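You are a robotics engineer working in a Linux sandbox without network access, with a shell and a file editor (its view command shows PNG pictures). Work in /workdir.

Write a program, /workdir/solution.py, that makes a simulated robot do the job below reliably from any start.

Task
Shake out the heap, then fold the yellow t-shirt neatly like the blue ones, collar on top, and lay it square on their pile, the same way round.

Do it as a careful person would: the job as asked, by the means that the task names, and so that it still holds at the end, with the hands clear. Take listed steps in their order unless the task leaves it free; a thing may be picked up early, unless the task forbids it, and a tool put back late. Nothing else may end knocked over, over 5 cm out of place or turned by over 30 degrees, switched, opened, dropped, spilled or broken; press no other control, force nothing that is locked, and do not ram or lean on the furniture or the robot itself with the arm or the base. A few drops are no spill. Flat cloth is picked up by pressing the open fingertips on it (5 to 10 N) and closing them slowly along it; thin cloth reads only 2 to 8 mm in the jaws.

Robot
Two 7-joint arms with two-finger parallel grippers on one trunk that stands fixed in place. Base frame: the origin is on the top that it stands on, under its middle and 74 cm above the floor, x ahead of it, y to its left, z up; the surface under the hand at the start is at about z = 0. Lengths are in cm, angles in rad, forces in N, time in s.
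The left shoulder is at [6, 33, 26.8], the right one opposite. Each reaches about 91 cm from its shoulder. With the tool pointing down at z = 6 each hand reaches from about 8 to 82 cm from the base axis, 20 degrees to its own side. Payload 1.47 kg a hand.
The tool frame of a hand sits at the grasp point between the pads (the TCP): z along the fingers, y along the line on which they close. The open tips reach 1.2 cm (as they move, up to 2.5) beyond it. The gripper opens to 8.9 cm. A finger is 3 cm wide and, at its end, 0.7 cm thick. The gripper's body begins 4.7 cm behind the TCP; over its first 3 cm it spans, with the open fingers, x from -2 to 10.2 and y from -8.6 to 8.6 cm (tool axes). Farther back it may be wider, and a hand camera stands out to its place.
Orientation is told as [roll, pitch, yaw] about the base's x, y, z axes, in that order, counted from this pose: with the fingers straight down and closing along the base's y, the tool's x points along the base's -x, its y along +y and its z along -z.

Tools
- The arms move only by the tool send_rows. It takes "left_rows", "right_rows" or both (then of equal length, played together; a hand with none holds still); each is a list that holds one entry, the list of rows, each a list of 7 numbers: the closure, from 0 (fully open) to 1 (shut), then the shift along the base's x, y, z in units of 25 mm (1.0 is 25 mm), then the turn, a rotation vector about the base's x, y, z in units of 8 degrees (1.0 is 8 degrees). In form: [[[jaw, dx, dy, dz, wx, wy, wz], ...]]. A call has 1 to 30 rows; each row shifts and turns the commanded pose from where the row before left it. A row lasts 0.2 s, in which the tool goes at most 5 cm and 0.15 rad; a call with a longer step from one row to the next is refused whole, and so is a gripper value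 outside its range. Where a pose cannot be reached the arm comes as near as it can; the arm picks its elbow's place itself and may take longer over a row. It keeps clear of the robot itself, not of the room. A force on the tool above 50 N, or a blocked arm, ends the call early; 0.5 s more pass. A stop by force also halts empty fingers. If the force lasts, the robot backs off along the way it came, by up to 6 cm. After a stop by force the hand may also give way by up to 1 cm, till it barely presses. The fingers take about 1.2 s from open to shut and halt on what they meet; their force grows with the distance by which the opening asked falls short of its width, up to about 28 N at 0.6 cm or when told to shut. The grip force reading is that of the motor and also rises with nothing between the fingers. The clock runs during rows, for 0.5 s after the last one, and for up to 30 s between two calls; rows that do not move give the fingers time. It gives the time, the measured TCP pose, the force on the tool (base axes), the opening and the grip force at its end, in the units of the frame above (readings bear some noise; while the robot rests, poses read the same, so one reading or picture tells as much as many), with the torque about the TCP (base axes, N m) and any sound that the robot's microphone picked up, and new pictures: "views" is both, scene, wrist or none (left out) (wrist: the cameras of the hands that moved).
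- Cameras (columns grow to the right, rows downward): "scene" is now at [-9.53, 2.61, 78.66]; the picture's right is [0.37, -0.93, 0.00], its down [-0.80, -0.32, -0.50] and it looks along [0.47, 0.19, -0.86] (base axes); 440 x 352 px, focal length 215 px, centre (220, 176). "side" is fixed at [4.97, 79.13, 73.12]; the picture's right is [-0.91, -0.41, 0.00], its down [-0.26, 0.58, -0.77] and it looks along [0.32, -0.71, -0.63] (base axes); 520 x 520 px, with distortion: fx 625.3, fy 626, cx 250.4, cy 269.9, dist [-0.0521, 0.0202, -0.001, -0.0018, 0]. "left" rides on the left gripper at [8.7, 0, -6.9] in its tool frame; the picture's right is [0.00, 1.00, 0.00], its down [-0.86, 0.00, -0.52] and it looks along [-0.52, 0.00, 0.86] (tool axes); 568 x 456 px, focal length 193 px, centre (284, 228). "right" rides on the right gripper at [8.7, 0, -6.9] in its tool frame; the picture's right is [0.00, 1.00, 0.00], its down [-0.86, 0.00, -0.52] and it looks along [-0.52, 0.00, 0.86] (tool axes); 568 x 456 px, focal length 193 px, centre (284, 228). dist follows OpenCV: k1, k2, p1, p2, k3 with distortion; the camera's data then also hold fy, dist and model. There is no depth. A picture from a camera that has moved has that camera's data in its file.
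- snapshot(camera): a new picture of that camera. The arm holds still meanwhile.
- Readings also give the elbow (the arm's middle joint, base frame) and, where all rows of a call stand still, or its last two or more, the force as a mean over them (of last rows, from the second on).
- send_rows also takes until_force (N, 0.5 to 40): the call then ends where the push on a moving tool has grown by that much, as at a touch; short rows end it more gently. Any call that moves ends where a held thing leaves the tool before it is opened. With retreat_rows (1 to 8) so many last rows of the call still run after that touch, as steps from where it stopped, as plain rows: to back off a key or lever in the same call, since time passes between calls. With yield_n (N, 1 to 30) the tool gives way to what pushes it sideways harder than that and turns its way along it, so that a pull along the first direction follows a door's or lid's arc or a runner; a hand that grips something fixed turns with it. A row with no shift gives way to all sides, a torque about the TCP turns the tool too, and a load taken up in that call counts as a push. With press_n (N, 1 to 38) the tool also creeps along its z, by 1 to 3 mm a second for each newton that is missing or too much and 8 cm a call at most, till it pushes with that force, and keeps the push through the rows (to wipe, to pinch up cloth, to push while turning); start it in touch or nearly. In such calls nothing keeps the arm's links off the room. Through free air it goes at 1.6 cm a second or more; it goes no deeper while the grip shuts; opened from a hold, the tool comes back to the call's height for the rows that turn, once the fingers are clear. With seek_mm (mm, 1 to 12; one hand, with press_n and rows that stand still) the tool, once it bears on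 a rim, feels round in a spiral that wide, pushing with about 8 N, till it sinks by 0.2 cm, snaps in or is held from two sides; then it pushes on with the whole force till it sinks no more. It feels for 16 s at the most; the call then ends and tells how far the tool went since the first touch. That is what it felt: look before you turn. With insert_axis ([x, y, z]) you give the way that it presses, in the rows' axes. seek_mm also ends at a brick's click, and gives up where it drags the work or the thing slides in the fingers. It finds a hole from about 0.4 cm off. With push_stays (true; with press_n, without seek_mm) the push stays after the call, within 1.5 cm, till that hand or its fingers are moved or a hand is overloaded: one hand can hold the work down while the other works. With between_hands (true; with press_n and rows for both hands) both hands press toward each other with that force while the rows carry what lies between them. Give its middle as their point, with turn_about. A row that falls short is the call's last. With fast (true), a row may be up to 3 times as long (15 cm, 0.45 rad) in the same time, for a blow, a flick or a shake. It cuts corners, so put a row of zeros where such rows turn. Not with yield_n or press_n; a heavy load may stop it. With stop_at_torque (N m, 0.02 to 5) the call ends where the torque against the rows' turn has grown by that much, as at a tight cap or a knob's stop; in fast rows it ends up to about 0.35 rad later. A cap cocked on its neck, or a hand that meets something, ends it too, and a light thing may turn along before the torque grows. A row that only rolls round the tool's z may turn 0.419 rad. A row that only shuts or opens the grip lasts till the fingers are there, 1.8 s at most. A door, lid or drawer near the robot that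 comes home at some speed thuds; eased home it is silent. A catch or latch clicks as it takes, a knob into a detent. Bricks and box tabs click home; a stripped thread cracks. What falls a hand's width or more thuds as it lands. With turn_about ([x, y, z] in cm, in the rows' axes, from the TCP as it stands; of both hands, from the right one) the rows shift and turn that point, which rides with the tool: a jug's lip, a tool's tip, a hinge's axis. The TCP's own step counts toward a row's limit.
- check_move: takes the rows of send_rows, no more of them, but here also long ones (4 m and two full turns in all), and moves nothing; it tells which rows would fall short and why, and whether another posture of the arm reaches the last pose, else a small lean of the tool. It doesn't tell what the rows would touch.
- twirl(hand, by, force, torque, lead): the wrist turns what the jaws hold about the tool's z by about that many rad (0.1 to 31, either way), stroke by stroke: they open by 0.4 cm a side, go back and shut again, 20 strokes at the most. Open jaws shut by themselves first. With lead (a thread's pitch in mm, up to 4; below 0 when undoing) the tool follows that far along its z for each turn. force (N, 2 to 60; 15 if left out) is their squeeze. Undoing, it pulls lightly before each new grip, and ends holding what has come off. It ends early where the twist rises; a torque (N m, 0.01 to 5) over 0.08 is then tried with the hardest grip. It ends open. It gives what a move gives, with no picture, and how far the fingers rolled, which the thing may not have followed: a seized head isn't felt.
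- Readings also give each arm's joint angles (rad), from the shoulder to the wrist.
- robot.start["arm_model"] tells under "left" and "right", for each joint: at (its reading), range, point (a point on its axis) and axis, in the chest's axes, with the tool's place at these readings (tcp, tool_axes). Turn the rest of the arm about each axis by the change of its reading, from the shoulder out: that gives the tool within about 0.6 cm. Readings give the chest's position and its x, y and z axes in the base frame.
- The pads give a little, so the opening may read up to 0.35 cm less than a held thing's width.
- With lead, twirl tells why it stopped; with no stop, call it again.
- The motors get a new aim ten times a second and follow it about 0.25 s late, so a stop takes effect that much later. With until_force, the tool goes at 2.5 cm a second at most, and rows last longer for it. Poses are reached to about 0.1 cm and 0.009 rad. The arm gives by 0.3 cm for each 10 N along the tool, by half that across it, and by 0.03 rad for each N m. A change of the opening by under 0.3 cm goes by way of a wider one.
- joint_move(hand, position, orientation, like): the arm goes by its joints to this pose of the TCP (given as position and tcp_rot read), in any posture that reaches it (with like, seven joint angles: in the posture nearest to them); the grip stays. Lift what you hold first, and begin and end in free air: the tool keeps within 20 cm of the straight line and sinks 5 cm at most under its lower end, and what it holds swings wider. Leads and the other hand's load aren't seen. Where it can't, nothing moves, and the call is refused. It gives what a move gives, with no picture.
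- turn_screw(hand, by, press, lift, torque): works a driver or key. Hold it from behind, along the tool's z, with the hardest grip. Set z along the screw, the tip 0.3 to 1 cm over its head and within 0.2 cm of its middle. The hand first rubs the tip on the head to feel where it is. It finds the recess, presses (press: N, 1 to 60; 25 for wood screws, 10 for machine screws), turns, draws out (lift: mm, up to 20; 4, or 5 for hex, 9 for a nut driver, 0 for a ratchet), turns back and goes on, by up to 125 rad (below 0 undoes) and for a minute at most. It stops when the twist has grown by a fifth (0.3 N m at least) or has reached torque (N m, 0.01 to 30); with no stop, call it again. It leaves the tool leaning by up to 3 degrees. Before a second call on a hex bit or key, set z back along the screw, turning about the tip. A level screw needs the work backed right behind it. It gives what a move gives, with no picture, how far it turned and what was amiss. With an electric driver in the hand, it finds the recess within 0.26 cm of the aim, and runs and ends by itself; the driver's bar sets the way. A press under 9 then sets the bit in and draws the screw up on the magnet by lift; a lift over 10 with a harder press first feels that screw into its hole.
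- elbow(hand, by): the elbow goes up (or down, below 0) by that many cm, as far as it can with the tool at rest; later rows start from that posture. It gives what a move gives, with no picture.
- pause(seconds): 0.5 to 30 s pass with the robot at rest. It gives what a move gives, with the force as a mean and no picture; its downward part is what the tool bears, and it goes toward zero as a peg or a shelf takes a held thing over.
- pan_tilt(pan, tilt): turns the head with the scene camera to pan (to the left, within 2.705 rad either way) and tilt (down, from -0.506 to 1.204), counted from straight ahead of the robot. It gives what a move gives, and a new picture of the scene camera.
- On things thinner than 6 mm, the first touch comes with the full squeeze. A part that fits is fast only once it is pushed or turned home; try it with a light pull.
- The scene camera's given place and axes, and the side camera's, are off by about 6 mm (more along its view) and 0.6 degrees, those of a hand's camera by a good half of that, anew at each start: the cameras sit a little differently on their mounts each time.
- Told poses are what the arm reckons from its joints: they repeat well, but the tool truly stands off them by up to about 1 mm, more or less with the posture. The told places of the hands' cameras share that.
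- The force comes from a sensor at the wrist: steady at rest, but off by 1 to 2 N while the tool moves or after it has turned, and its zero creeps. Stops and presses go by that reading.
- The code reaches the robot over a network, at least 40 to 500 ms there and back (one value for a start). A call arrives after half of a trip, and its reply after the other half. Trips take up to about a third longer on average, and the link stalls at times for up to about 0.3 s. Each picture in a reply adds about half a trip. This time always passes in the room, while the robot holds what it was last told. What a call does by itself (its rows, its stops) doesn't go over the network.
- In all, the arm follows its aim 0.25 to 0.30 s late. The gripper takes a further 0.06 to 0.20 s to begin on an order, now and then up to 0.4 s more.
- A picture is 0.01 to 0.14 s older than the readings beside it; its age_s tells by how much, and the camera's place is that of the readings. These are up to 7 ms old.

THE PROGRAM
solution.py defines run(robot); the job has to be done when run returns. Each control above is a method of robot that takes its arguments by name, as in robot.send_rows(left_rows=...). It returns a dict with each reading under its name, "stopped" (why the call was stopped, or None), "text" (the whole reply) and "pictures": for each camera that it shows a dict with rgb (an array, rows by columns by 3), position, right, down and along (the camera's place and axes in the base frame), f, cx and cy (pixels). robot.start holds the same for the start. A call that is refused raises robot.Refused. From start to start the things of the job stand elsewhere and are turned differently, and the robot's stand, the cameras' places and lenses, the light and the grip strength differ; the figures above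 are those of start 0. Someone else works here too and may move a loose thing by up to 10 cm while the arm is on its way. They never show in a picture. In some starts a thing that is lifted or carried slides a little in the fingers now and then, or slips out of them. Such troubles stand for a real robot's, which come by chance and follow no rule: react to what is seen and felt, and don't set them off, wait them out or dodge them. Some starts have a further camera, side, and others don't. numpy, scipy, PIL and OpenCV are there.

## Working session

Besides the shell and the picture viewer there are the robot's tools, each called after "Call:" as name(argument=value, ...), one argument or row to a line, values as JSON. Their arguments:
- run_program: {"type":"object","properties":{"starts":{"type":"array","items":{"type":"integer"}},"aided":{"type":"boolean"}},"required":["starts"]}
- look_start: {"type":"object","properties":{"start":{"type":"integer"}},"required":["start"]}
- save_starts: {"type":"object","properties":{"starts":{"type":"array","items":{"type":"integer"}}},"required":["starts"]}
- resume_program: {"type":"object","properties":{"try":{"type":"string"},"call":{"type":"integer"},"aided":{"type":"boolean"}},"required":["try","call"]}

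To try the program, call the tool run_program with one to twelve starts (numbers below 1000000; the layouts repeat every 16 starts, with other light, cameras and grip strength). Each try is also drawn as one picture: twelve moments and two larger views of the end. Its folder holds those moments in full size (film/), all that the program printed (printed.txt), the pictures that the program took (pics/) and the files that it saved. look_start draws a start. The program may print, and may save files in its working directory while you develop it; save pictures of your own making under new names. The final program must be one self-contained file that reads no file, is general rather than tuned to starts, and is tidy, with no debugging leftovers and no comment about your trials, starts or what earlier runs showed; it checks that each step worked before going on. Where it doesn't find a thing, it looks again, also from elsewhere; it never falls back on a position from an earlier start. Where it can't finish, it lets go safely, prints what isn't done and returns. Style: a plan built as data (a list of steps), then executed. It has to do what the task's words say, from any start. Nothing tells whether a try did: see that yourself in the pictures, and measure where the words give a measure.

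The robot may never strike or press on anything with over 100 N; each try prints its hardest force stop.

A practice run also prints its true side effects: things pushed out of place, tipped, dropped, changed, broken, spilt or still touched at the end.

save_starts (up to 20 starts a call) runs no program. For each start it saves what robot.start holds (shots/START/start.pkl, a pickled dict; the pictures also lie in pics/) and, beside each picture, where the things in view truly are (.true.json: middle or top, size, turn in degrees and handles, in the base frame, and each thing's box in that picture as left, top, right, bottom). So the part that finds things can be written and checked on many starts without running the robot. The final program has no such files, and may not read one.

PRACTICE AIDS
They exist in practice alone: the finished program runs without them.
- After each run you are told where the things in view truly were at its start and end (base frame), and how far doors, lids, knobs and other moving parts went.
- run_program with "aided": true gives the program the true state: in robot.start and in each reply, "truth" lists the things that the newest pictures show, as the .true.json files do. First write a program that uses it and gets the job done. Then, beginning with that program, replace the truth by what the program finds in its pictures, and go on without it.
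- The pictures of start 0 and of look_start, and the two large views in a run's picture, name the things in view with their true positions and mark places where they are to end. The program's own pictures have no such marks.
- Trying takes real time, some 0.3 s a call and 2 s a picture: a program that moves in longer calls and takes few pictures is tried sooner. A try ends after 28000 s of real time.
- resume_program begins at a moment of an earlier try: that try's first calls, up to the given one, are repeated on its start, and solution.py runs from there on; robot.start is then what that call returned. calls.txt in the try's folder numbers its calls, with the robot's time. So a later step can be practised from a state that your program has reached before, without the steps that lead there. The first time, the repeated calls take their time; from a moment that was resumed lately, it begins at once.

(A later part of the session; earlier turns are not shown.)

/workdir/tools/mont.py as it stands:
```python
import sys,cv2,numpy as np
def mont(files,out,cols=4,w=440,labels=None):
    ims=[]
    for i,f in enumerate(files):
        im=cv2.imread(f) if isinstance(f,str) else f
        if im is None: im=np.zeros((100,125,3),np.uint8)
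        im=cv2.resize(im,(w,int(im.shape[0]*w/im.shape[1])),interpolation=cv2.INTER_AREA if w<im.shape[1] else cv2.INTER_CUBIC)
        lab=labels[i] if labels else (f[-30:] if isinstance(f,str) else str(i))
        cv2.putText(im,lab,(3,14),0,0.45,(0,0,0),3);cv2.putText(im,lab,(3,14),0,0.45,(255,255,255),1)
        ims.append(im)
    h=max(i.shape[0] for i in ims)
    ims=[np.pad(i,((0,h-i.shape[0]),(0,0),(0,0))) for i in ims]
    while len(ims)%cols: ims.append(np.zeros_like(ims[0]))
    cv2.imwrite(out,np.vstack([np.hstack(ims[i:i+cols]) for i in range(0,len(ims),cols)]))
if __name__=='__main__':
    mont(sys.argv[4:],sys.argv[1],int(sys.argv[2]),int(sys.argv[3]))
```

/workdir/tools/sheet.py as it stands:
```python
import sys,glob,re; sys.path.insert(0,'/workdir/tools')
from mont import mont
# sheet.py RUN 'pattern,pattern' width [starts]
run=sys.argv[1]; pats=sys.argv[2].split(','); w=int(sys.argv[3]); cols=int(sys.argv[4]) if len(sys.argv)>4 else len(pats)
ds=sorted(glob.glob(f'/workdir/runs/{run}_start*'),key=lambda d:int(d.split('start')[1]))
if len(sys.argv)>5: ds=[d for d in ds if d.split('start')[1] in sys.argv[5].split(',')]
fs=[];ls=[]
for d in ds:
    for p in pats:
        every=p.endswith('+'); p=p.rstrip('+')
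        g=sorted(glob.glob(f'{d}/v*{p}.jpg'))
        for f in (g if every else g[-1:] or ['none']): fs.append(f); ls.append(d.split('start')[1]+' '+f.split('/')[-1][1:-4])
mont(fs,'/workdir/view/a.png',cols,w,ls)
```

Call:
run_program(
  starts=[0,3,4,6,7,9,10,11,12,13,14,15],
  aided=true,
)

```text
start 0: the program ran to its end; ended at 517 s after 222 calls; force stops 0; side effects: wt tee is still touched; picture: runs/026_start0/film.png
truly, at the start (base frame, cm): yellow t-shirt middle [29.7, 24.7, 3.5], its own corners (two of the hem, then the upper outer ends) [[28.8, 29.5, 0.1], [30.7, 24.5, 0.1], [22.9, 15.1, 0.1], [25.2, 23.3, 0.1]], the middle of its top edge [26.5, 22.5, 5.8], 16% lying open; blue link lead middle [34.8, 0.0, 0.2]; red link lead middle [44.8, -2.0, 0.3]; blue barrel plug middle [37.0, -9.3, 0.6], turned 180.0 degrees; red barrel plug middle [42.6, -9.3, 0.6], turned -3.0 degrees; blue barrel plug middle [32.6, -9.3, 0.6], turned 0.0 degrees; red barrel plug middle [47.0, -9.3, 0.6], turned -176.0 degrees; white link lead middle [24.8, -2.5, 0.3]; white barrel plug middle [27.0, -9.3, 0.6], turned -175.0 degrees; white barrel plug middle [22.6, -9.3, 0.6], turned -4.0 degrees
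truly, at the end (base frame, cm): yellow t-shirt middle [58.8, 56.9, 3.3], its own corners (two of the hem, then the upper outer ends) [[44.0, 44.0, 0.2], [55.8, 46.3, 0.2], [60.8, 59.7, 4.9], [45.3, 56.0, 0.1]], the middle of its top edge [62.0, 62.3, 10.6], 27% lying open; blue link lead middle [34.8, 0.0, 0.2]; white link lead middle [24.8, -2.5, 0.3]
see that it lies flat: the shirt does not lie smooth in its place
lay it flat by the hem: the shirt does not lie on its front with its hem open
lay it out by the shoulders: the triangle does not show the shirt's front
lay it out by the shoulders: the collar does not lie free
take its lowest corner: the right hand cannot reach [43. 46.  0.]
take its lowest corner: the right hand cannot reach [45. 45.  0.]

start 3: the program ran to its end; ended at 431 s after 170 calls; force stops 0; side effects: none; picture: runs/026_start3/film.png
truly, at the start (base frame, cm): yellow t-shirt middle [33.4, 0.5, 3.5], its own corners (two of the hem, then the upper outer ends) [[30.0, 4.1, 0.1], [34.3, 0.9, 0.1], [32.9, -11.2, 0.1], [30.4, -3.1, 0.1]], the middle of its top edge [31.9, -3.0, 5.8], 16% lying open; red link lead middle [44.8, -27.0, 0.3]; blue link lead middle [34.8, -25.0, 0.2]; red barrel plug middle [42.6, -34.3, 0.6], turned -3.0 degrees; blue barrel plug middle [37.0, -34.3, 0.6], turned 180.0 degrees; red barrel plug middle [47.0, -34.3, 0.6], turned -176.0 degrees; blue barrel plug middle [32.6, -34.3, 0.6], turned 0.0 degrees; white link lead middle [24.8, -27.5, 0.3]; white barrel plug middle [27.0, -34.3, 0.6], turned -175.0 degrees; white barrel plug middle [22.6, -34.3, 0.6], turned -4.0 degrees
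truly, at the end (base frame, cm): yellow t-shirt middle [15.7, 66.0, 6.3], its own corners (two of the hem, then the upper outer ends) [[27.5, 62.6, 6.1], [25.0, 57.6, 6.0], [9.0, 58.1, 6.1], [16.2, 74.1, 6.0]], the middle of its top edge [25.4, 60.6, 6.2], 28% lying open; blue link lead middle [34.8, -25.0, 0.2]; white link lead middle [24.8, -27.5, 0.3]; red link lead middle [44.8, -27.0, 0.3]; blue barrel plug middle [32.6, -34.3, 0.6], turned 0.0 degrees; blue barrel plug middle [37.0, -34.3, 0.6], turned 180.0 degrees; white barrel plug middle [27.0, -34.3, 0.6], turned -175.0 degrees; folded blue t-shirt middle [17.1, 66.4, 1.9], turned -118.0 degrees; white barrel plug middle [22.6, -34.3, 0.6], turned -4.0 degrees; red barrel plug middle [42.6, -34.3, 0.6], turned -3.0 degrees
lay it out corner to corner: the left arm fell short

start 4: the program ran to its end; ended at 464 s after 203 calls; force stops 0; side effects: none; picture: runs/026_start4/film.png
truly, at the start (base frame, cm): yellow t-shirt middle [29.8, 7.6, 3.5], its own corners (two of the hem, then the upper outer ends) [[27.0, 11.6, 0.1], [30.8, 7.8, 0.1], [27.4, -3.9, 0.1], [26.2, 4.4, 0.1]], the middle of its top edge [27.8, 4.3, 5.8], 16% lying open; red link lead middle [39.8, -22.0, 0.3]; red barrel plug middle [42.0, -29.3, 0.6], turned -176.0 degrees; blue link lead middle [29.8, -20.0, 0.2]; red barrel plug middle [37.6, -29.3, 0.6], turned -3.0 degrees; blue barrel plug middle [32.0, -29.3, 0.6], turned 180.0 degrees; blue barrel plug middle [27.6, -29.3, 0.6], turned 0.0 degrees; white link lead middle [19.8, -22.5, 0.3]; white barrel plug middle [22.0, -29.3, 0.6], turned -175.0 degrees; white barrel plug middle [17.6, -29.3, 0.6], turned -4.0 degrees
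truly, at the end (base frame, cm): yellow t-shirt middle [8.7, 73.6, 6.3], its own corners (two of the hem, then the upper outer ends) [[18.9, 78.3, 6.8], [21.0, 68.7, 8.0], [5.6, 66.1, 5.9], [0.6, 82.9, 6.1]], the middle of its top edge [18.8, 73.3, 6.3], 28% lying open; blue link lead middle [29.8, -20.0, 0.2]; red link lead middle [39.8, -22.0, 0.3]; blue barrel plug middle [32.0, -29.3, 0.6], turned 180.0 degrees; blue barrel plug middle [27.6, -29.3, 0.6], turned 0.0 degrees; red barrel plug middle [37.6, -29.3, 0.6], turned -3.0 degrees; folded blue t-shirt middle [9.3, 73.4, 4.0], turned -89.0 degrees; white link lead middle [19.8, -22.5, 0.3]; white barrel plug middle [22.0, -29.3, 0.6], turned -175.0 degrees; red barrel plug middle [42.0, -29.3, 0.6], turned -176.0 degrees; white barrel plug middle [17.6, -29.3, 0.6], turned -4.0 degrees; folded blue t-shirt middle [10.2, 73.9, 1.9], turned -91.0 degrees
see that it lies flat: the shirt does not lie smooth in its place
see that it lies flat: the shirt does not lie smooth in its place

start 6: the program ran to its end; ended at 369 s after 149 calls; force stops 0; side effects: none; picture: runs/026_start6/film.png
truly, at the start (base frame, cm): yellow t-shirt middle [30.6, 9.0, 3.5], its own corners (two of the hem, then the upper outer ends) [[27.8, 12.9, 0.1], [31.6, 9.2, 0.1], [28.4, -2.5, 0.1], [27.2, 5.8, 0.1]], the middle of its top edge [28.7, 5.7, 5.8], 16% lying open; red link lead middle [39.8, -17.0, 0.3]; red barrel plug middle [42.0, -24.3, 0.6], turned -176.0 degrees; red barrel plug middle [37.6, -24.3, 0.6], turned -3.0 degrees; blue link lead middle [29.8, -15.0, 0.2]; blue barrel plug middle [32.0, -24.3, 0.6], turned 180.0 degrees; blue barrel plug middle [27.6, -24.3, 0.6], turned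 0.0 degrees; white link lead middle [19.8, -17.5, 0.3]; white barrel plug middle [22.0, -24.3, 0.6], turned -175.0 degrees
truly, at the end (base frame, cm): yellow t-shirt middle [11.7, 74.5, 6.2], its own corners (two of the hem, then the upper outer ends) [[21.1, 80.8, 6.7], [24.6, 76.2, 6.5], [14.2, 66.8, 6.0], [1.5, 82.5, 2.2]], the middle of its top edge [22.1, 79.0, 6.8], 30% lying open; blue link lead middle [29.9, -15.0, 0.2]; blue barrel plug middle [32.0, -24.3, 0.6], turned -2.0 degrees; blue barrel plug middle [27.6, -24.3, 0.6], turned 180.0 degrees; red barrel plug middle [37.6, -24.3, 0.6], turned -3.0 degrees; red link lead middle [39.8, -17.0, 0.3]; white barrel plug middle [22.0, -24.3, 0.6], turned -175.0 degrees; red barrel plug middle [42.0, -24.3, 0.6], turned -176.0 degrees; white link lead middle [19.8, -17.5, 0.3]; folded blue t-shirt middle [11.7, 75.1, 4.0], turned -67.0 degrees; white barrel plug middle [17.6, -24.3, 0.6], turned -4.0 degrees; folded blue t-shirt middle [13.1, 76.2, 1.9], turned -70.0 degrees

start 7: the program ran to its end; ended at 443 s after 188 calls; force stops 0; side effects: none; picture: runs/026_start7/film.png
truly, at the start (base frame, cm): yellow t-shirt middle [28.0, -2.5, 3.5], its own corners (two of the hem, then the upper outer ends) [[25.2, 1.4, 0.1], [29.0, -2.3, 0.1], [25.9, -14.0, 0.1], [24.6, -5.7, 0.1]], the middle of its top edge [26.1, -5.8, 5.8], 16% lying open; blue link lead middle [34.8, -30.0, 0.2]; red link lead middle [44.8, -32.0, 0.3]; blue barrel plug middle [37.0, -39.3, 0.6], turned 180.0 degrees; red barrel plug middle [42.6, -39.3, 0.6], turned -3.0 degrees; blue barrel plug middle [32.6, -39.3, 0.6], turned 0.0 degrees; white link lead middle [24.8, -32.5, 0.3]; red barrel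 plug middle [47.0, -39.3, 0.6], turned -176.0 degrees; white barrel plug middle [27.0, -39.3, 0.6], turned -175.0 degrees; white barrel plug middle [22.6, -39.3, 0.6], turned -4.0 degrees
truly, at the end (base frame, cm): yellow t-shirt middle [11.4, 63.5, 6.0], its own corners (two of the hem, then the upper outer ends) [[22.4, 73.0, 5.1], [25.8, 56.7, 3.8], [7.4, 50.8, 5.8], [9.8, 67.1, 5.5]], the middle of its top edge [21.6, 67.1, 5.7], 33% lying open; blue link lead middle [34.8, -30.0, 0.2]; folded blue t-shirt middle [11.6, 63.3, 4.0], turned -71.0 degrees; white link lead middle [24.8, -32.5, 0.3]; red link lead middle [44.8, -32.0, 0.3]
see that it lies flat: the shirt does not lie smooth in its place

start 9: the program ran to its end; ended at 401 s after 161 calls; force stops 0; side effects: none; picture: runs/026_start9/film.png
truly, at the start (base frame, cm): yellow t-shirt middle [25.0, 8.4, 3.5], its own corners (two of the hem, then the upper outer ends) [[21.8, 12.0, 0.1], [26.0, 8.7, 0.1], [24.0, -3.3, 0.1], [21.9, 4.8, 0.1]], the middle of its top edge [23.4, 4.9, 5.8], 16% lying open; red link lead middle [39.8, -22.0, 0.3]; blue link lead middle [29.8, -20.0, 0.2]; red barrel plug middle [37.6, -29.3, 0.6], turned -3.0 degrees; red barrel plug middle [42.0, -29.3, 0.6], turned -176.0 degrees; blue barrel plug middle [32.0, -29.3, 0.6], turned 180.0 degrees; blue barrel plug middle [27.6, -29.3, 0.6], turned 0.0 degrees; white link lead middle [19.8, -22.5, 0.3]; white barrel plug middle [22.0, -29.3, 0.6], turned -176.0 degrees; white barrel plug middle [17.6, -29.3, 0.6], turned -4.0 degrees
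truly, at the end (base frame, cm): yellow t-shirt middle [10.7, 73.9, 6.3], its own corners (two of the hem, then the upper outer ends) [[22.9, 72.1, 6.2], [20.5, 67.6, 6.6], [9.0, 68.2, 5.9], [8.2, 83.8, 6.6]], the middle of its top edge [21.9, 69.9, 6.7], 28% lying open; blue link lead middle [29.8, -20.0, 0.2]; red link lead middle [39.8, -22.0, 0.3]; blue barrel plug middle [32.0, -29.3, 0.6], turned 180.0 degrees; blue barrel plug middle [27.6, -29.3, 0.6], turned 0.0 degrees; red barrel plug middle [37.6, -29.3, 0.6], turned -3.0 degrees; folded blue t-shirt middle [11.0, 74.2, 4.0], turned -108.0 degrees; white link lead middle [19.8, -22.5, 0.3]; red barrel plug middle [42.0, -29.3, 0.6], turned -176.0 degrees; white barrel plug middle [22.0, -29.3, 0.6], turned -176.0 degrees; white barrel plug middle [17.6, -29.3, 0.6], turned -4.0 degrees; folded blue t-shirt middle [12.2, 74.2, 1.9], turned -110.0 degrees

start 10: the program ran to its end; ended at 703 s after 352 calls; force stops 0; side effects: wt board was pushed out of place; picture: runs/026_start10/film.png
truly, at the start (base frame, cm): yellow t-shirt middle [35.4, 1.3, 3.5], its own corners (two of the hem, then the upper outer ends) [[33.3, 5.7, 0.1], [36.5, 1.4, 0.1], [31.4, -9.7, 0.1], [31.5, -1.3, 0.1]], the middle of its top edge [33.0, -1.6, 5.8], 17% lying open; red link lead middle [44.8, -27.0, 0.3]; blue link lead middle [34.8, -25.0, 0.2]; red barrel plug middle [42.6, -34.3, 0.6], turned -3.0 degrees; red barrel plug middle [47.0, -34.3, 0.6], turned -176.0 degrees; blue barrel plug middle [37.0, -34.3, 0.6], turned 180.0 degrees; blue barrel plug middle [32.6, -34.3, 0.6], turned 0.0 degrees; white link lead middle [24.8, -27.5, 0.3]; white barrel plug middle [27.0, -34.3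, 0.6], turned -175.0 degrees; white barrel plug middle [22.6, -34.3, 0.6], turned -4.0 degrees
truly, at the end (base frame, cm): yellow t-shirt middle [57.3, 9.1, 1.6], its own corners (two of the hem, then the upper outer ends) [[66.6, 7.7, 0.5], [66.9, 4.6, 0.6], [56.2, 4.1, 0.5], [56.9, 14.1, 2.3]], the middle of its top edge [69.1, 7.7, 0.6], 28% lying open; folded blue t-shirt middle [29.8, 7.8, 4.0], turned -86.0 degrees; folded blue t-shirt middle [30.9, 8.5, 1.9], turned -89.0 degrees; pile board middle [30.3, 8.1, 0.5], turned -87.0 degrees; red link lead middle [44.8, -27.0, 0.3]; blue link lead middle [34.8, -25.0, 0.2]; red barrel plug middle [47.0, -34.3, 0.6], turned -176.0 degrees; red barrel plug middle [42.6, -34.3, 0.6], turned -3.0 degrees; white link lead middle [24.8, -27.5, 0.3]; blue barrel plug middle [37.0, -34.3, 0.6], turned 180.0 degrees
take its lowest corner: the left arm fell short
see that it lies flat: the shirt does not lie smooth in its place
see that it lies flat: the shirt does not lie smooth in its place
see that it lies flat: the shirt does not lie smooth in its place
lay it on the pile: the shirt is no longer where it was seen
lay it on the pile: the shirt is no longer where it was seen
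lay it on the pile: the shirt is no longer where it was seen
lay it on the pile: the shirt is no longer where it was seen
lay it on the pile: the shirt is no longer where it was seen
lay it on the pile: the shirt is no longer where it was seen
lay it on the pile: the shirt is no longer where it was seen
lay it on the pile: the shirt is no longer where it was seen
lay it on the pile: the shirt is no longer where it was seen
lay it on the pile: the shirt is no longer where it was seen
lay it on the pile: the shirt is no longer where it was seen
lay it on the pile: the shirt is no longer where it was seen
lay it on the pile: the shirt is no longer where it was seen
lay it on the pile: the shirt is no longer where it was seen
lay it on the pile: the shirt is no longer where it was seen
lay it on the pile: the shirt is no longer where it was seen
lay it on the pile: the shirt is no longer where it was seen
lay it on the pile: the shirt is no longer where it was seen
lay it on the pile: the shirt is no longer where it was seen
lay it on the pile: the shirt is no longer where it was seen
lay it on the pile: the shirt is no longer where it was seen
lay it on the pile: the shirt is no longer where it was seen
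not done: lay it on the pile
not done: put the pile back

start 11: the program ran to its end; ended at 485 s after 211 calls; force stops 0; side effects: wt tee is still touched; picture: runs/026_start11/film.png
truly, at the start (base frame, cm): yellow t-shirt middle [31.3, -12.5, 3.5], its own corners (two of the hem, then the upper outer ends) [[27.8, -9.1, 0.1], [32.2, -12.1, 0.1], [31.1, -24.2, 0.1], [28.4, -16.3, 0.1]], the middle of its top edge [29.9, -16.1, 5.8], 16% lying open; red barrel plug middle [37.6, -44.3, 0.6], turned -3.0 degrees; red barrel plug middle [42.0, -44.3, 0.6], turned -176.0 degrees; blue barrel plug middle [32.0, -44.3, 0.6], turned 180.0 degrees; blue barrel plug middle [27.6, -44.3, 0.6], turned 0.0 degrees; red link lead middle [39.8, -37.0, 0.3]; white barrel plug middle [22.0, -44.3, 0.6], turned -176.0 degrees; blue link lead middle [29.8, -35.0, 0.2]; wiring chart middle [56.2, -75.0, 13.3], turned -90.0 degrees; white barrel plug middle [17.6, -44.3, 0.6], turned -4.0 degrees; white link lead middle [19.8, -37.5, 0.3]
truly, at the end (base frame, cm): yellow t-shirt middle [35.2, 5.8, 0.8], its own corners (two of the hem, then the upper outer ends) [[60.8, 18.4, 0.4], [54.2, -15.2, 0.5], [22.1, -17.1, 1.1], [28.0, 28.6, 2.6]], the middle of its top edge [31.3, 6.7, 0.2], 71% lying open; red link lead middle [39.8, -37.0, 0.3]; blue link lead middle [29.8, -35.0, 0.2]; red barrel plug middle [42.0, -44.3, 0.6], turned -176.0 degrees; red barrel plug middle [37.6, -44.3, 0.6], turned -3.0 degrees; blue barrel plug middle [32.0, -44.3, 0.6], turned 180.0 degrees; blue barrel plug middle [27.6, -44.3, 0.6], turned 0.0 degrees; white link lead middle [19.8, -37.5, 0.3]
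lay it flat by the hem: the shirt does not lie on its front with its hem open
lay it out by the shoulders: the collar does not lie free
lay it out by the shoulders: the collar does not lie free

start 12: the program ran to its end; ended at 561 s after 246 calls; force stops 0; side effects: wt tee is still touched; picture: runs/026_start12/film.png
truly, at the start (base frame, cm): yellow t-shirt middle [25.8, 37.3, 3.5], its own corners (two of the hem, then the upper outer ends) [[24.5, 42.0, 0.1], [26.8, 37.2, 0.1], [19.8, 27.2, 0.1], [21.4, 35.5, 0.1]], the middle of its top edge [22.8, 34.9, 5.8], 17% lying open; red barrel plug middle [47.0, 0.7, 0.6], turned -176.0 degrees; red barrel plug middle [42.6, 0.7, 0.6], turned -3.0 degrees; red link lead middle [44.8, 8.0, 0.3]; blue barrel plug middle [37.0, 0.7, 0.6], turned 180.0 degrees; blue link lead middle [34.8, 10.0, 0.2]; blue barrel plug middle [32.6, 0.7, 0.6], turned 0.0 degrees; white barrel plug middle [27.0, 0.7, 0.6], turned -175.0 degrees; white link lead middle [24.8, 7.5, 0.3]; white barrel plug middle [22.6, 0.7, 0.6], turned -4.0 degrees; wiring chart middle [61.2, -30.0, 13.3], turned -90.0 degrees
truly, at the end (base frame, cm): yellow t-shirt middle [54.7, 59.2, 2.9], its own corners (two of the hem, then the upper outer ends) [[40.1, 41.5, 0.2], [49.6, 45.7, 0.2], [54.4, 57.7, 3.7], [52.8, 49.5, 3.2]], the middle of its top edge [57.5, 65.7, 7.8], 25% lying open; blue link lead middle [34.9, 10.0, 0.2]; red link lead middle [44.8, 8.0, 0.3]; white link lead middle [24.8, 7.5, 0.3]; blue barrel plug middle [37.0, 0.7, 0.6], turned 0.0 degrees; red barrel plug middle [42.6, 0.7, 0.6], turned -3.0 degrees; blue barrel plug middle [32.6, 0.6, 0.6], turned 178.0 degrees; red barrel plug middle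 [47.0, 0.7, 0.6], turned -176.0 degrees; white barrel plug middle [27.0, 0.7, 0.6], turned -175.0 degrees
pick up the heap: the right arm fell short
pick up the heap: the right arm fell short
pick up the heap: the right arm fell short
lay it out by the shoulders: the collar does not lie free
see that it lies flat: the shirt does not lie smooth in its place
fold the collar end over: stopped in row 1 (left hand): the held thing left the tool; the commanded pose is now the measured one
lay it out by the shoulders: the triangle does not show the shirt's front

start 13: the program ran to its end; ended at 445 s after 166 calls; force stops 0; side effects: none; picture: runs/026_start13/film.png
truly, at the start (base frame, cm): yellow t-shirt middle [26.3, 2.9, 3.5], its own corners (two of the hem, then the upper outer ends) [[22.7, 6.2, 0.1], [27.2, 3.3, 0.1], [26.6, -8.8, 0.1], [23.6, -1.0, 0.1]], the middle of its top edge [25.1, -0.8, 5.8], 16% lying open; red link lead middle [39.8, -27.0, 0.3]; blue link lead middle [29.8, -25.0, 0.2]; red barrel plug middle [42.0, -34.3, 0.6], turned -176.0 degrees; red barrel plug middle [37.6, -34.3, 0.6], turned -3.0 degrees; blue barrel plug middle [32.0, -34.3, 0.6], turned 180.0 degrees; blue barrel plug middle [27.6, -34.3, 0.6], turned 0.0 degrees; white link lead middle [19.8, -27.5, 0.3]; white barrel plug middle [22.0, -34.3, 0.6], turned -175.0 degrees; white barrel plug middle [17.6, -34.3, 0.6], turned -4.0 degrees
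truly, at the end (base frame, cm): yellow t-shirt middle [11.1, 67.2, 6.2], its own corners (two of the hem, then the upper outer ends) [[22.9, 63.9, 5.6], [19.3, 58.4, 6.0], [8.2, 60.8, 5.9], [9.2, 80.5, 5.5]], the middle of its top edge [21.3, 62.5, 5.9], 29% lying open; blue link lead middle [29.8, -25.0, 0.2]; red link lead middle [39.8, -27.0, 0.3]; white link lead middle [19.8, -27.5, 0.3]; blue barrel plug middle [32.0, -34.3, 0.6], turned 180.0 degrees; blue barrel plug middle [27.6, -34.3, 0.6], turned 0.0 degrees; folded blue t-shirt middle [10.2, 68.7, 4.0], turned -119.0 degrees; red barrel plug middle [37.6, -34.3, 0.6], turned -3.0 degrees; white barrel plug middle [22.0, -34.3, 0.6], turned -175.0 degrees; red barrel plug middle [42.0, -34.3, 0.6], turned -176.0 degrees
take its lowest corner: the left arm fell short

start 14: the program ran to its end; ended at 465 s after 203 calls; force stops 0; side effects: none; picture: runs/026_start14/film.png
truly, at the start (base frame, cm): yellow t-shirt middle [32.5, 8.1, 3.5], its own corners (two of the hem, then the upper outer ends) [[31.2, 12.8, 0.1], [33.5, 8.0, 0.1], [26.5, -1.9, 0.1], [28.1, 6.3, 0.1]], the middle of its top edge [29.5, 5.7, 5.8], 16% lying open; blue link lead middle [34.8, -20.0, 0.2]; red link lead middle [44.8, -22.0, 0.3]; white link lead middle [24.8, -22.5, 0.3]; blue barrel plug middle [37.0, -29.3, 0.6], turned 180.0 degrees; red barrel plug middle [42.6, -29.3, 0.6], turned -3.0 degrees; blue barrel plug middle [32.6, -29.3, 0.6], turned 0.0 degrees; red barrel plug middle [47.0, -29.3, 0.6], turned -176.0 degrees; white barrel plug middle [27.0, -29.3, 0.6], turned -175.0 degrees; white barrel plug middle [22.6, -29.3, 0.6], turned -4.0 degrees
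truly, at the end (base frame, cm): yellow t-shirt middle [16.9, 66.8, 6.2], its own corners (two of the hem, then the upper outer ends) [[31.7, 68.5, 6.3], [27.4, 57.7, 6.6], [8.1, 59.6, 5.9], [11.3, 71.7, 6.5]], the middle of its top edge [26.7, 65.3, 5.6], 31% lying open; blue link lead middle [34.8, -20.0, 0.2]; white link lead middle [24.8, -22.5, 0.3]; blue barrel plug middle [32.6, -29.3, 0.6], turned 0.0 degrees; white barrel plug middle [27.0, -29.3, 0.6], turned -175.0 degrees; blue barrel plug middle [37.0, -29.3, 0.6], turned 180.0 degrees; folded blue t-shirt middle [17.9, 67.0, 4.0], turned -101.0 degrees; red link lead middle [44.8, -22.0, 0.3]; white barrel plug middle [22.6, -29.3, 0.6], turned -4.0 degrees; red barrel plug middle [42.6, -29.3, 0.6], turned -3.0 degrees; red barrel plug middle [47.0, -29.3, 0.6], turned -176.0 degrees; folded blue t-shirt middle [19.2, 66.4, 1.9], turned -102.0 degrees
see that it lies flat: the shirt does not lie smooth in its place
see that it lies flat: the shirt does not lie smooth in its place

start 15: the program ran to its end; ended at 455 s after 175 calls; force stops 0; side effects: wt tee is still touched; picture: runs/026_start15/film.png
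truly, at the start (base frame, cm): yellow t-shirt middle [36.7, 14.2, 3.5], its own corners (two of the hem, then the upper outer ends) [[32.9, 17.3, 0.1], [37.6, 14.7, 0.1], [37.6, 2.5, 0.1], [34.2, 10.2, 0.1]], the middle of its top edge [35.6, 10.5, 5.8], 16% lying open; red link lead middle [44.8, -12.0, 0.3]; blue link lead middle [34.8, -10.0, 0.2]; red barrel plug middle [47.0, -19.3, 0.6], turned -176.0 degrees; red barrel plug middle [42.6, -19.3, 0.6], turned -3.0 degrees; blue barrel plug middle [37.0, -19.3, 0.6], turned 180.0 degrees; blue barrel plug middle [32.6, -19.3, 0.6], turned 0.0 degrees; white link lead middle [24.8, -12.5, 0.3]
truly, at the end (base frame, cm): yellow t-shirt middle [41.0, 23.4, 33.8], its own corners (two of the hem, then the upper outer ends) [[43.7, 45.3, 39.4], [39.9, 33.1, 17.0], [38.0, 3.1, 38.4], [40.7, 18.8, 21.6]], the middle of its top edge [35.9, 5.1, 37.2], 18% lying open; blue link lead middle [34.8, -10.0, 0.2]; red link lead middle [44.8, -12.0, 0.3]
lay it out by the shoulders: the triangle does not show the shirt's front
lay it out by the shoulders: the triangle does not show the shirt's front
lay it flat by the hem: the right arm fell short
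```

```bash
cd /workdir; for s in 0 3 4 6 7 9 10 11 12 13 14 15; do echo "== $s"; grep -a -E '^(SETBACK|FAIL|flat|hem|collar|packet|load |off|missed)' runs/026_start$s/log.txt | grep -v 'no longer' | cut -c1-150 | awk '!seen[$0]++' | head -22; done; python3 tools/sheet.py 026 'diag,open,flat' 330 6 2>/dev/null
```

```text
== 0
off left [7.38 0.  ] [45.4 64.7 39.3] stopped in row 5 (left hand): the force on the tool changed by as much as was asked; the commanded pose now lies
off right [7.13 0.02] [38.1  4.3 39.3] stopped in row 5 (left hand): the force on the tool changed by as much as was asked; the commanded pose now lie
hem 25.0 0.65 1235
collar <50.7 13.8 128.7deg 0.0x35.5> 0.2 True 1231.3125
off left [11.05  0.02] [41.7 57.2 50.9] stopped in row 4 (left hand): the force on the tool changed by as much as was asked; the commanded pose now li
off right [10.69  0.21] [41.8  5.8 50.9] stopped in row 4 (left hand): the force on the tool changed by as much as was asked; the commanded pose now l
hem 26.3 0.82 1403
hem 25.8 0.8 1398
off left [10.72  0.07] [45.  53.5 51.4] stopped in row 5 (left hand): the force on the tool changed by as much as was asked; the commanded pose now li
off right [10.33  0.23] [38.5  7.4 51.4] stopped in row 5 (left hand): the force on the tool changed by as much as was asked; the commanded pose now l
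flat <44.9 29.3 -6.2deg 49.3x34.4> 0.957 0.856 0.948 0.191 site <45.1 30.4 -8.0deg 48.9x35.5>
SETBACK see that it lies flat the shirt does not lie smooth in its place
hem 26.6 0.8 1648
SETBACK lay it flat by the hem the shirt does not lie on its front with its hem open
off left [0.71 0.01] [44.9 60.4 39.3] stopped in row 30 (right hand): the force on the tool changed by as much as was asked; the commanded pose now li
off right [0.86 0.01] [38.6  8.7 39.3] stopped in row 30 (right hand): the force on the tool changed by as much as was asked; the commanded pose now l
hem 55.7 0.5 708
collar <28.7 37.2 -7.1deg 0.0x35.5> 0.61 False 706.875
SETBACK lay it out by the shoulders the triangle does not show the shirt's front
off left [5.62 0.  ] [45.  61.6 39.3] stopped in row 18 (right hand): the force on the tool changed by as much as was asked; the commanded pose now li
off right [5.51 0.05] [38.5  7.5 39.3] stopped in row 18 (right hand): the force on the tool changed by as much as was asked; the commanded pose now l
hem 35.1 0.67 748
== 3
off left [28.04  1.26] [43.3 22.9 39.3] right hand out of reach, approached as far as the arm can: row 1 (row 1: the arm would meet the other arm; sho
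off right [38.77  1.43] [40.2 -2.4 39.3] right hand out of reach, approached as far as the arm can: row 1 (row 1: the arm would meet the other arm; sh
SETBACK lay it out corner to corner the left arm fell short
off left [0.1 0. ] [44.6 33.9 39.3] stopped in row 30 (left hand): the force on the tool changed by as much as was asked; the commanded pose now lies 
off right [0.26 0.01] [ 38.9 -13.3  39.3] stopped in row 30 (left hand): the force on the tool changed by as much as was asked; the commanded pose now
hem 24.8 0.64 1171
collar <50.2 -10.7 128.6deg 0.0x35.2> 0.24 True 1174.75
off left [1.081e+01 1.000e-02] [41.7 33.  51. ] stopped in row 5 (left hand): the force on the tool changed by as much as was asked; the commanded pos
off right [10.79  0.05] [ 41.8 -18.5  51. ] stopped in row 5 (left hand): the force on the tool changed by as much as was asked; the commanded pose no
hem 32.4 0.92 1348
hem 32.4 0.92 1339
off left [9.81 0.01] [41.7 35.1 51.5] stopped in row 7 (left hand): the force on the tool changed by as much as was asked; the commanded pose now lies
off right [9.84 0.06] [ 41.8 -17.1  51.5] stopped in row 7 (left hand): the force on the tool changed by as much as was asked; the commanded pose now 
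flat <45.2 7.6 2.0deg 48.9x35.0> 0.97 0.996 1.003 0.182 site <45.3 9.0 0.0deg 49.0x35.2>
packet <58.9 8.2 3.1deg 23.8x21.0> 0.949
packet <58.9 8.2 3.2deg 23.9x21.0> 0.947
load <0.3 -0.4 -1.4deg 23.8x21.3>
== 4
off left [3.79 0.01] [39.5 40.1 39. ] stopped in row 22 (right hand): the force on the tool changed by as much as was asked; the commanded pose now li
off right [3.82 0.01] [33.5 -9.  39. ] stopped in row 22 (right hand): the force on the tool changed by as much as was asked; the commanded pose now l
hem 23.9 0.65 1152
collar <43.8 -3.3 120.8deg 0.0x34.6> 0.18 True 1150.8125
off left [10.63  0.  ] [36.5 38.  50.5] stopped in row 5 (right hand): the force on the tool changed by as much as was asked; the commanded pose now l
off right [1.072e+01 1.000e-02] [ 36.5 -13.   50.5] stopped in row 5 (right hand): the force on the tool changed by as much as was asked; the commande
hem 30.8 0.88 1082
hem 30.3 0.88 1085
off left [1.053e+01 1.000e-02] [38.2 34.3 51. ] stopped in row 6 (left hand): the force on the tool changed by as much as was asked; the commanded pos
off right [1.035e+01 1.000e-02] [ 34.8 -14.9  51. ] stopped in row 6 (left hand): the force on the tool changed by as much as was asked; the commanded
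flat <45.7 7.2 -2.5deg 47.7x34.6> 0.975 0.971 0.992 0.245 site <41.3 9.7 -4.0deg 48.5x34.6>
SETBACK see that it lies flat the shirt does not lie smooth in its place
hem 33.3 0.95 1669
off left [9.37 0.1 ] [38.3 35.5 51. ] stopped in row 9 (left hand): the force on the tool changed by as much as was asked; the commanded pose now lies
off right [9.13 0.01] [ 34.7 -16.1  51. ] stopped in row 9 (left hand): the force on the tool changed by as much as was asked; the commanded pose now 
flat <42.9 10.7 -6.7deg 46.6x35.3> 0.973 0.878 0.98 0.22 site <41.3 9.7 -4.0deg 48.5x34.6>
hem 32.5 0.89 1645
off left [1.93 0.03] [63.1 22.2 -1.3] 
off right [1.87 0.03] [62.8 -6.2 -1.4] 
off left [2.01 0.03] [37.5 23.3 51. ] 
off right [1.88 0.03] [35.5 -3.9 51. ] 
off left [10.46  0.02] [38.  35.2 50.5] stopped in row 6 (left hand): the force on the tool changed by as much as was asked; the commanded pose now li
== 6
off left [5.8 0. ] [39.5 44.4 39.1] stopped in row 17 (left hand): the force on the tool changed by as much as was asked; the commanded pose now lies 
off right [5.64 0.01] [33.5 -4.9 39.1] stopped in row 17 (left hand): the force on the tool changed by as much as was asked; the commanded pose now li
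hem 24.7 0.69 1232
collar <46.0 -0.3 121.2deg 0.0x35.3> 0.26 True 1234.125
off left [11.  0.] [36.5 42.  50.7] stopped in row 4 (left hand): the force on the tool changed by as much as was asked; the commanded pose now lies o
off right [10.75  0.11] [36.5 -8.5 50.7] stopped in row 4 (left hand): the force on the tool changed by as much as was asked; the commanded pose now l
hem 29.8 0.89 1189
hem 29.8 0.89 1188
off left [10.18  0.19] [39.9 32.  51.2] stopped in row 7 (left hand): the force on the tool changed by as much as was asked; the commanded pose now li
off right [1.014e+01 1.000e-02] [ 33.1 -17.1  51.2] stopped in row 7 (left hand): the force on the tool changed by as much as was asked; the commanded
flat <40.5 8.8 -11.3deg 48.6x34.4> 0.97 0.952 0.965 0.179 site <39.9 7.4 -8.0deg 48.7x35.3>
packet <54.0 7.4 -7.1deg 23.4x24.6> 0.762
packet <54.0 7.4 -7.0deg 23.5x24.7> 0.759
load <-0.3 -0.1 1.6deg 23.9x23.2>
== 7
off left [5.08 0.  ] [44.6 30.3 39. ] stopped in row 19 (left hand): the force on the tool changed by as much as was asked; the commanded pose now lie
off right [5.24 0.  ] [ 38.4 -21.2  39. ] stopped in row 19 (left hand): the force on the tool changed by as much as was asked; the commanded pose now
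hem 24.5 0.68 1235
collar <51.1 -16.3 124.0deg 0.0x35.3> 0.17 True 1233.5625
off left [10.92  0.  ] [41.5 26.9 50.5] stopped in row 5 (left hand): the force on the tool changed by as much as was asked; the commanded pose now li
off right [10.97  0.  ] [ 41.5 -23.9  50.5] stopped in row 5 (left hand): the force on the tool changed by as much as was asked; the commanded pose no
hem 26.8 0.81 1317
hem 27.0 0.81 1319
off left [1.068e+01 1.000e-02] [44. 28. 51.] stopped in row 5 (left hand): the force on the tool changed by as much as was asked; the commanded pose n
off right [10.63  0.  ] [ 39.  -18.9  51. ] stopped in row 5 (left hand): the force on the tool changed by as much as was asked; the commanded pose no
flat <42.7 4.1 -6.3deg 47.1x33.4> 0.971 0.927 0.913 0.163 site <42.9 4.5 -6.0deg 48.5x35.3>
SETBACK see that it lies flat the shirt does not lie smooth in its place
hem 28.4 0.87 1562
off left [1.015e+01 1.000e-02] [44.  28.8 51. ] stopped in row 6 (left hand): the force on the tool changed by as much as was asked; the commanded pos
off right [1.018e+01 1.000e-02] [ 39.  -19.6  51. ] stopped in row 6 (left hand): the force on the tool changed by as much as was asked; the commanded
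flat <42.6 4.0 -5.6deg 47.9x33.9> 0.982 0.92 0.953 0.136 site <42.9 4.5 -6.0deg 48.5x35.3>
packet <57.3 1.5 -10.0deg 23.2x24.4> 0.918
packet <57.5 1.6 -9.9deg 23.3x24.4> 0.915
load <0.4 -0.2 -3.1deg 23.9x24.6>
== 9
off left [4.23 0.  ] [39.8 40.1 39. ] stopped in row 22 (right hand): the force on the tool changed by as much as was asked; the commanded pose now li
off right [3.87 0.  ] [ 33.7 -10.6  39. ] stopped in row 22 (right hand): the force on the tool changed by as much as was asked; the commanded pose no
hem 24.2 0.67 1181
collar <46.4 -6.0 126.1deg 0.0x34.8> 0.23 True 1180.5
off left [1.055e+01 1.000e-02] [36.7 36.9 50.5] stopped in row 5 (right hand): the force on the tool changed by as much as was asked; the commanded po
off right [1.066e+01 1.000e-02] [ 36.8 -13.4  50.5] stopped in row 5 (right hand): the force on the tool changed by as much as was asked; the commande
hem 30.2 0.88 1249
hem 30.2 0.88 1252
off left [1.021e+01 1.000e-02] [38.5 34.8 51. ] stopped in row 6 (right hand): the force on the tool changed by as much as was asked; the commanded po
off right [1.021e+01 1.000e-02] [ 35.  -15.3  51. ] stopped in row 6 (right hand): the force on the tool changed by as much as was asked; the commande
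flat <41.0 9.9 -4.4deg 47.8x34.7> 0.973 0.93 0.996 0.231 site <41.6 9.7 -4.0deg 48.5x34.8>
missed ['left']
packet <56.0 7.7 -7.0deg 23.2x21.4> 0.917
packet <55.9 7.7 -6.9deg 23.1x21.4> 0.919
load <0.5 -0.0 -1.5deg 23.4x22.5>
== 10
off left [5.48 0.  ] [44.4  0.3 20.3] left hand out of reach, approached as far as the arm can: row 4 (row 4: the arm would meet the other arm; short 
SETBACK take its lowest corner the left arm fell short
off left [1.13 0.  ] [44.5 32.1 38.9] stopped in row 29 (right hand): the force on the tool changed by as much as was asked; the commanded pose now li
off right [1.1 0. ] [ 39.  -13.   38.9] stopped in row 29 (right hand): the force on the tool changed by as much as was asked; the commanded pose now 
hem 24.3 0.65 1197
collar <50.4 -11.0 127.1deg 0.0x35.0> 0.31 True 1195.0625
off left [1.075e+01 1.000e-02] [41.8 31.9 50.3] stopped in row 5 (left hand): the force on the tool changed by as much as was asked; the commanded pos
off right [1.078e+01 1.000e-02] [ 41.8 -18.9  50.3] stopped in row 5 (left hand): the force on the tool changed by as much as was asked; the commanded
hem 31.5 0.91 1380
hem 31.3 0.91 1376
off left [9.57 0.22] [42.6 33.9 50.8] stopped in row 8 (right hand): the force on the tool changed by as much as was asked; the commanded pose now lie
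off right [9.46 0.04] [ 40.9 -16.2  50.8] stopped in row 8 (right hand): the force on the tool changed by as much as was asked; the commanded pose now
flat <44.6 9.4 -4.3deg 48.6x35.0> 0.946 0.955 1.003 0.167 site <44.6 8.8 -2.0deg 48.3x35.0>
SETBACK see that it lies flat the shirt does not lie smooth in its place
hem 32.3 0.93 1693
off left [11.28  0.21] [42.7 35.  50.8] stopped in row 4 (left hand): the force on the tool changed by as much as was asked; the commanded pose now li
off right [11.01  0.04] [ 40.8 -17.3  50.8] stopped in row 4 (left hand): the force on the tool changed by as much as was asked; the commanded pose no
flat <44.2 9.2 -3.0deg 48.6x34.6> 0.948 0.971 0.991 0.219 site <44.6 8.8 -2.0deg 48.3x35.0>
hem 32.5 0.93 1681
off left [11.18  0.21] [42.7 35.  50.8] stopped in row 4 (left hand): the force on the tool changed by as much as was asked; the commanded pose now li
off right [11.02  0.03] [ 40.8 -17.3  50.8] stopped in row 4 (left hand): the force on the tool changed by as much as was asked; the commanded pose no
flat <44.3 9.7 -3.8deg 48.1x34.2> 0.935 0.984 0.976 0.186 site <44.6 8.8 -2.0deg 48.3x35.0>
== 11
off left [5.85 0.  ] [39.4 34.1 39. ] stopped in row 8 (right hand): the force on the tool changed by as much as was asked; the commanded pose now lie
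off right [5.73 0.01] [ 32.1 -26.   39. ] stopped in row 8 (right hand): the force on the tool changed by as much as was asked; the commanded pose now
hem 24.2 0.64 1078
collar <38.8 -17.3 123.0deg 0.0x35.1> 0.28 True 1070.25
off left [1.056e+01 1.000e-02] [35.8 26.9 50.6] stopped in row 6 (left hand): the force on the tool changed by as much as was asked; the commanded pos
off right [10.47  0.  ] [ 35.8 -24.9  50.6] stopped in row 6 (left hand): the force on the tool changed by as much as was asked; the commanded pose no
hem 30.3 0.84 904
hem 30.5 0.85 899
SETBACK lay it flat by the hem the shirt does not lie on its front with its hem open
off left [1.04 0.  ] [38.5 27.1 39. ] stopped in row 29 (right hand): the force on the tool changed by as much as was asked; the commanded pose now li
off right [1.27 0.01] [ 33. -19.  39.] stopped in row 29 (right hand): the force on the tool changed by as much as was asked; the commanded pose now l
hem 36.4 0.63 784
collar <30.6 -16.4 112.3deg 0.0x35.1> 0.41 True 785.875
SETBACK lay it out by the shoulders the collar does not lie free
off left [5.45 0.01] [38.7 28.2 39. ] stopped in row 18 (left hand): the force on the tool changed by as much as was asked; the commanded pose now lie
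off right [5.51 0.  ] [ 32.8 -20.2  39. ] stopped in row 18 (left hand): the force on the tool changed by as much as was asked; the commanded pose now
hem 23.4 0.7 821
collar <35.4 23.9 -115.5deg 0.0x35.1> 0.42 True 818.9375
off left [1.02 0.01] [38.7 28.2 39. ] stopped in row 29 (left hand): the force on the tool changed by as much as was asked; the commanded pose now lie
off right [1.01 0.01] [ 32.8 -20.1  39. ] stopped in row 29 (left hand): the force on the tool changed by as much as was asked; the commanded pose now
hem 33.2 0.94 1292
FAIL TimeoutError('dev limit') ^^^^^^^^^^^^^^^^^^^^^^^^^^^^^^^^^^^^^^^^^^^^^^
== 12
off right [3.2  0.06] [20.6 29.2 13. ] right hand out of reach, approached as far as the arm can: row 12 (row 12: the arm would meet the other arm; sh
SETBACK pick up the heap the right arm fell short
off right [3.78 0.07] [20.6 29.2 13. ] right hand out of reach, approached as far as the arm can: row 12 (row 12: the arm would meet the other arm; sh
off right [3.93 0.08] [20.6 29.2 13. ] right hand out of reach, approached as far as the arm can: row 12 (row 12: the arm would meet the other arm; sh
off left [2.63 0.  ] [43.2 68.6 39. ] stopped in row 25 (left hand): the force on the tool changed by as much as was asked; the commanded pose now lie
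off right [2.56 0.07] [37.8 23.4 39. ] stopped in row 25 (left hand): the force on the tool changed by as much as was asked; the commanded pose now li
hem 35.2 0.56 627
collar <28.5 59.1 -2.9deg 0.0x34.8> 0.42 True 604.0
SETBACK lay it out by the shoulders the collar does not lie free
off left [1.27 0.  ] [43.3 69.4 39. ] stopped in row 29 (left hand): the force on the tool changed by as much as was asked; the commanded pose now lie
off right [1.21 0.03] [37.7 22.7 39. ] stopped in row 29 (left hand): the force on the tool changed by as much as was asked; the commanded pose now li
hem 24.0 0.63 909
collar <42.7 32.6 127.9deg 0.0x34.8> 0.25 True 908.375
off left [10.2   0.17] [40.5 68.5 50.5] stopped in row 5 (right hand): the force on the tool changed by as much as was asked; the commanded pose now l
off right [10.26  0.23] [40.5 17.5 50.5] stopped in row 5 (right hand): the force on the tool changed by as much as was asked; the commanded pose now 
hem 29.2 0.87 1096
hem 30.7 0.88 1066
off left [9.82 0.09] [44.  58.3 51. ] stopped in row 7 (left hand): the force on the tool changed by as much as was asked; the commanded pose now lies
off right [9.56 0.2 ] [37.   8.5 51. ] stopped in row 7 (left hand): the force on the tool changed by as much as was asked; the commanded pose now lie
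flat <44.7 32.3 -4.7deg 46.4x34.2> 0.962 0.985 0.941 0.112 site <44.5 33.4 -8.0deg 48.5x34.8>
SETBACK see that it lies flat the shirt does not lie smooth in its place
hem 33.2 0.96 1585
== 13
off left [4.77 0.  ] [39.3 -0.5 20.1] left hand out of reach, approached as far as the arm can: row 4 (row 4: the arm would meet the other arm; short 
SETBACK take its lowest corner the left arm fell short
off left [1.71 0.01] [40.2 32.3 39.3] stopped in row 28 (right hand): the force on the tool changed by as much as was asked; the commanded pose now li
off right [1.57 0.01] [ 34.8 -12.3  39.3] stopped in row 28 (right hand): the force on the tool changed by as much as was asked; the commanded pose no
hem 24.8 0.65 1202
collar <46.4 -9.5 126.1deg 0.0x35.6> 0.26 True 1200.4375
off left [10.76  0.  ] [37.5 32.7 50.9] stopped in row 5 (left hand): the force on the tool changed by as much as was asked; the commanded pose now li
off right [10.84  0.  ] [ 37.5 -18.7  50.9] stopped in row 5 (left hand): the force on the tool changed by as much as was asked; the commanded pose no
hem 30.9 0.87 1195
hem 30.1 0.87 1199
off left [9.87 0.18] [41.8 29.8 51.4] stopped in row 7 (right hand): the force on the tool changed by as much as was asked; the commanded pose now lie
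off right [9.9  0.01] [ 33.2 -19.2  51.4] stopped in row 7 (right hand): the force on the tool changed by as much as was asked; the commanded pose now
flat <40.2 5.8 -10.9deg 49.6x34.9> 0.97 0.97 1.006 0.119 site <39.9 5.2 -10.0deg 48.9x35.6>
packet <54.3 4.1 -7.4deg 23.9x22.1> 0.914
packet <54.2 3.9 -8.7deg 23.8x22.3> 0.915
load <0.2 -0.4 -3.5deg 23.5x22.6>
== 14
off left [3.99 0.  ] [43.9 37.7 39.1] stopped in row 22 (right hand): the force on the tool changed by as much as was asked; the commanded pose now li
off right [3.95 0.  ] [38.6 -6.7 39.1] stopped in row 22 (right hand): the force on the tool changed by as much as was asked; the commanded pose now l
hem 24.1 0.65 837
collar <45.9 -3.6 114.4deg 0.0x35.0> 0.21 True 839.5
off left [9.85 0.01] [41.2 37.7 50.6] stopped in row 7 (right hand): the force on the tool changed by as much as was asked; the commanded pose now lie
off right [9.64 0.09] [ 41.2 -12.7  50.6] stopped in row 7 (right hand): the force on the tool changed by as much as was asked; the commanded pose now
hem 27.1 0.87 1079
hem 27.4 0.87 1066
off left [1.017e+01 1.000e-02] [41.3 36.2 51.1] stopped in row 6 (left hand): the force on the tool changed by as much as was asked; the commanded pos
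off right [9.96 0.15] [ 41.2 -10.2  51.1] stopped in row 6 (left hand): the force on the tool changed by as much as was asked; the commanded pose now 
flat <46.4 10.2 4.9deg 47.9x33.6> 0.952 0.864 0.933 0.138 site <45.5 13.0 0.0deg 48.6x35.0>
SETBACK see that it lies flat the shirt does not lie smooth in its place
hem 29.8 0.87 1591
off right [1.81 0.02] [66.7 -0.4 -1.3] 
off left [1.023e+01 1.000e-02] [41.2 37.4 51.1] stopped in row 6 (right hand): the force on the tool changed by as much as was asked; the commanded po
off right [10.15  0.12] [ 41.2 -11.4  51.1] stopped in row 6 (right hand): the force on the tool changed by as much as was asked; the commanded pose n
flat <45.5 8.7 5.4deg 46.9x34.2> 0.953 0.864 0.945 0.15 site <45.5 13.0 0.0deg 48.6x35.0>
hem 28.3 0.83 1608
off left [10.68  0.  ] [41.2 36.9 51.1] stopped in row 6 (right hand): the force on the tool changed by as much as was asked; the commanded pose now l
off right [10.24  0.14] [ 41.2 -10.9  51.1] stopped in row 6 (right hand): the force on the tool changed by as much as was asked; the commanded pose n
flat <46.3 12.0 1.5deg 46.6x34.8> 0.976 0.908 0.945 0.145 site <45.5 13.0 0.0deg 48.6x35.0>
packet <60.8 13.8 5.4deg 24.0x22.7> 0.817
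== 15
off left [1.64 0.  ] [44.  49.8 39. ] stopped in row 28 (left hand): the force on the tool changed by as much as was asked; the commanded pose now lie
off right [1.74 0.  ] [38.   0.8 39. ] stopped in row 28 (left hand): the force on the tool changed by as much as was asked; the commanded pose now li
hem 23.9 0.66 810
collar <43.7 13.1 129.5deg 0.0x34.6> 0.22 False 806.75
SETBACK lay it out by the shoulders the triangle does not show the shirt's front
off left [2.24 0.01] [44.  50.5 39. ] stopped in row 26 (right hand): the force on the tool changed by as much as was asked; the commanded pose now li
off right [2.29 0.  ] [38.  0. 39.] stopped in row 26 (right hand): the force on the tool changed by as much as was asked; the commanded pose now lies
hem 47.7 0.3 356
collar <22.0 11.0 -1.4deg 0.0x34.6> 0.4 False 349.4375
off left [2.67 0.01] [44.2 51.7 39. ] stopped in row 25 (left hand): the force on the tool changed by as much as was asked; the commanded pose now lie
off right [2.79 0.  ] [37.8 -1.2 39. ] stopped in row 25 (left hand): the force on the tool changed by as much as was asked; the commanded pose now li
hem 32.4 0.92 1299
hem 32.1 0.92 1309
off left [1.7  0.12] [61.9 39.6 13. ] right hand out of reach, approached as far as the arm can: row 25 (row 25: joint 1 at its end (1 is at the shoul
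off right [3.68 0.31] [58.7  7.9 13. ] right hand out of reach, approached as far as the arm can: row 25 (row 25: joint 1 at its end (1 is at the shou
SETBACK lay it flat by the hem the right arm fell short
off right [0.91 0.01] [ 32. -18.  38.] 
FAIL TimeoutError('dev limit') l_force=1.5)
```

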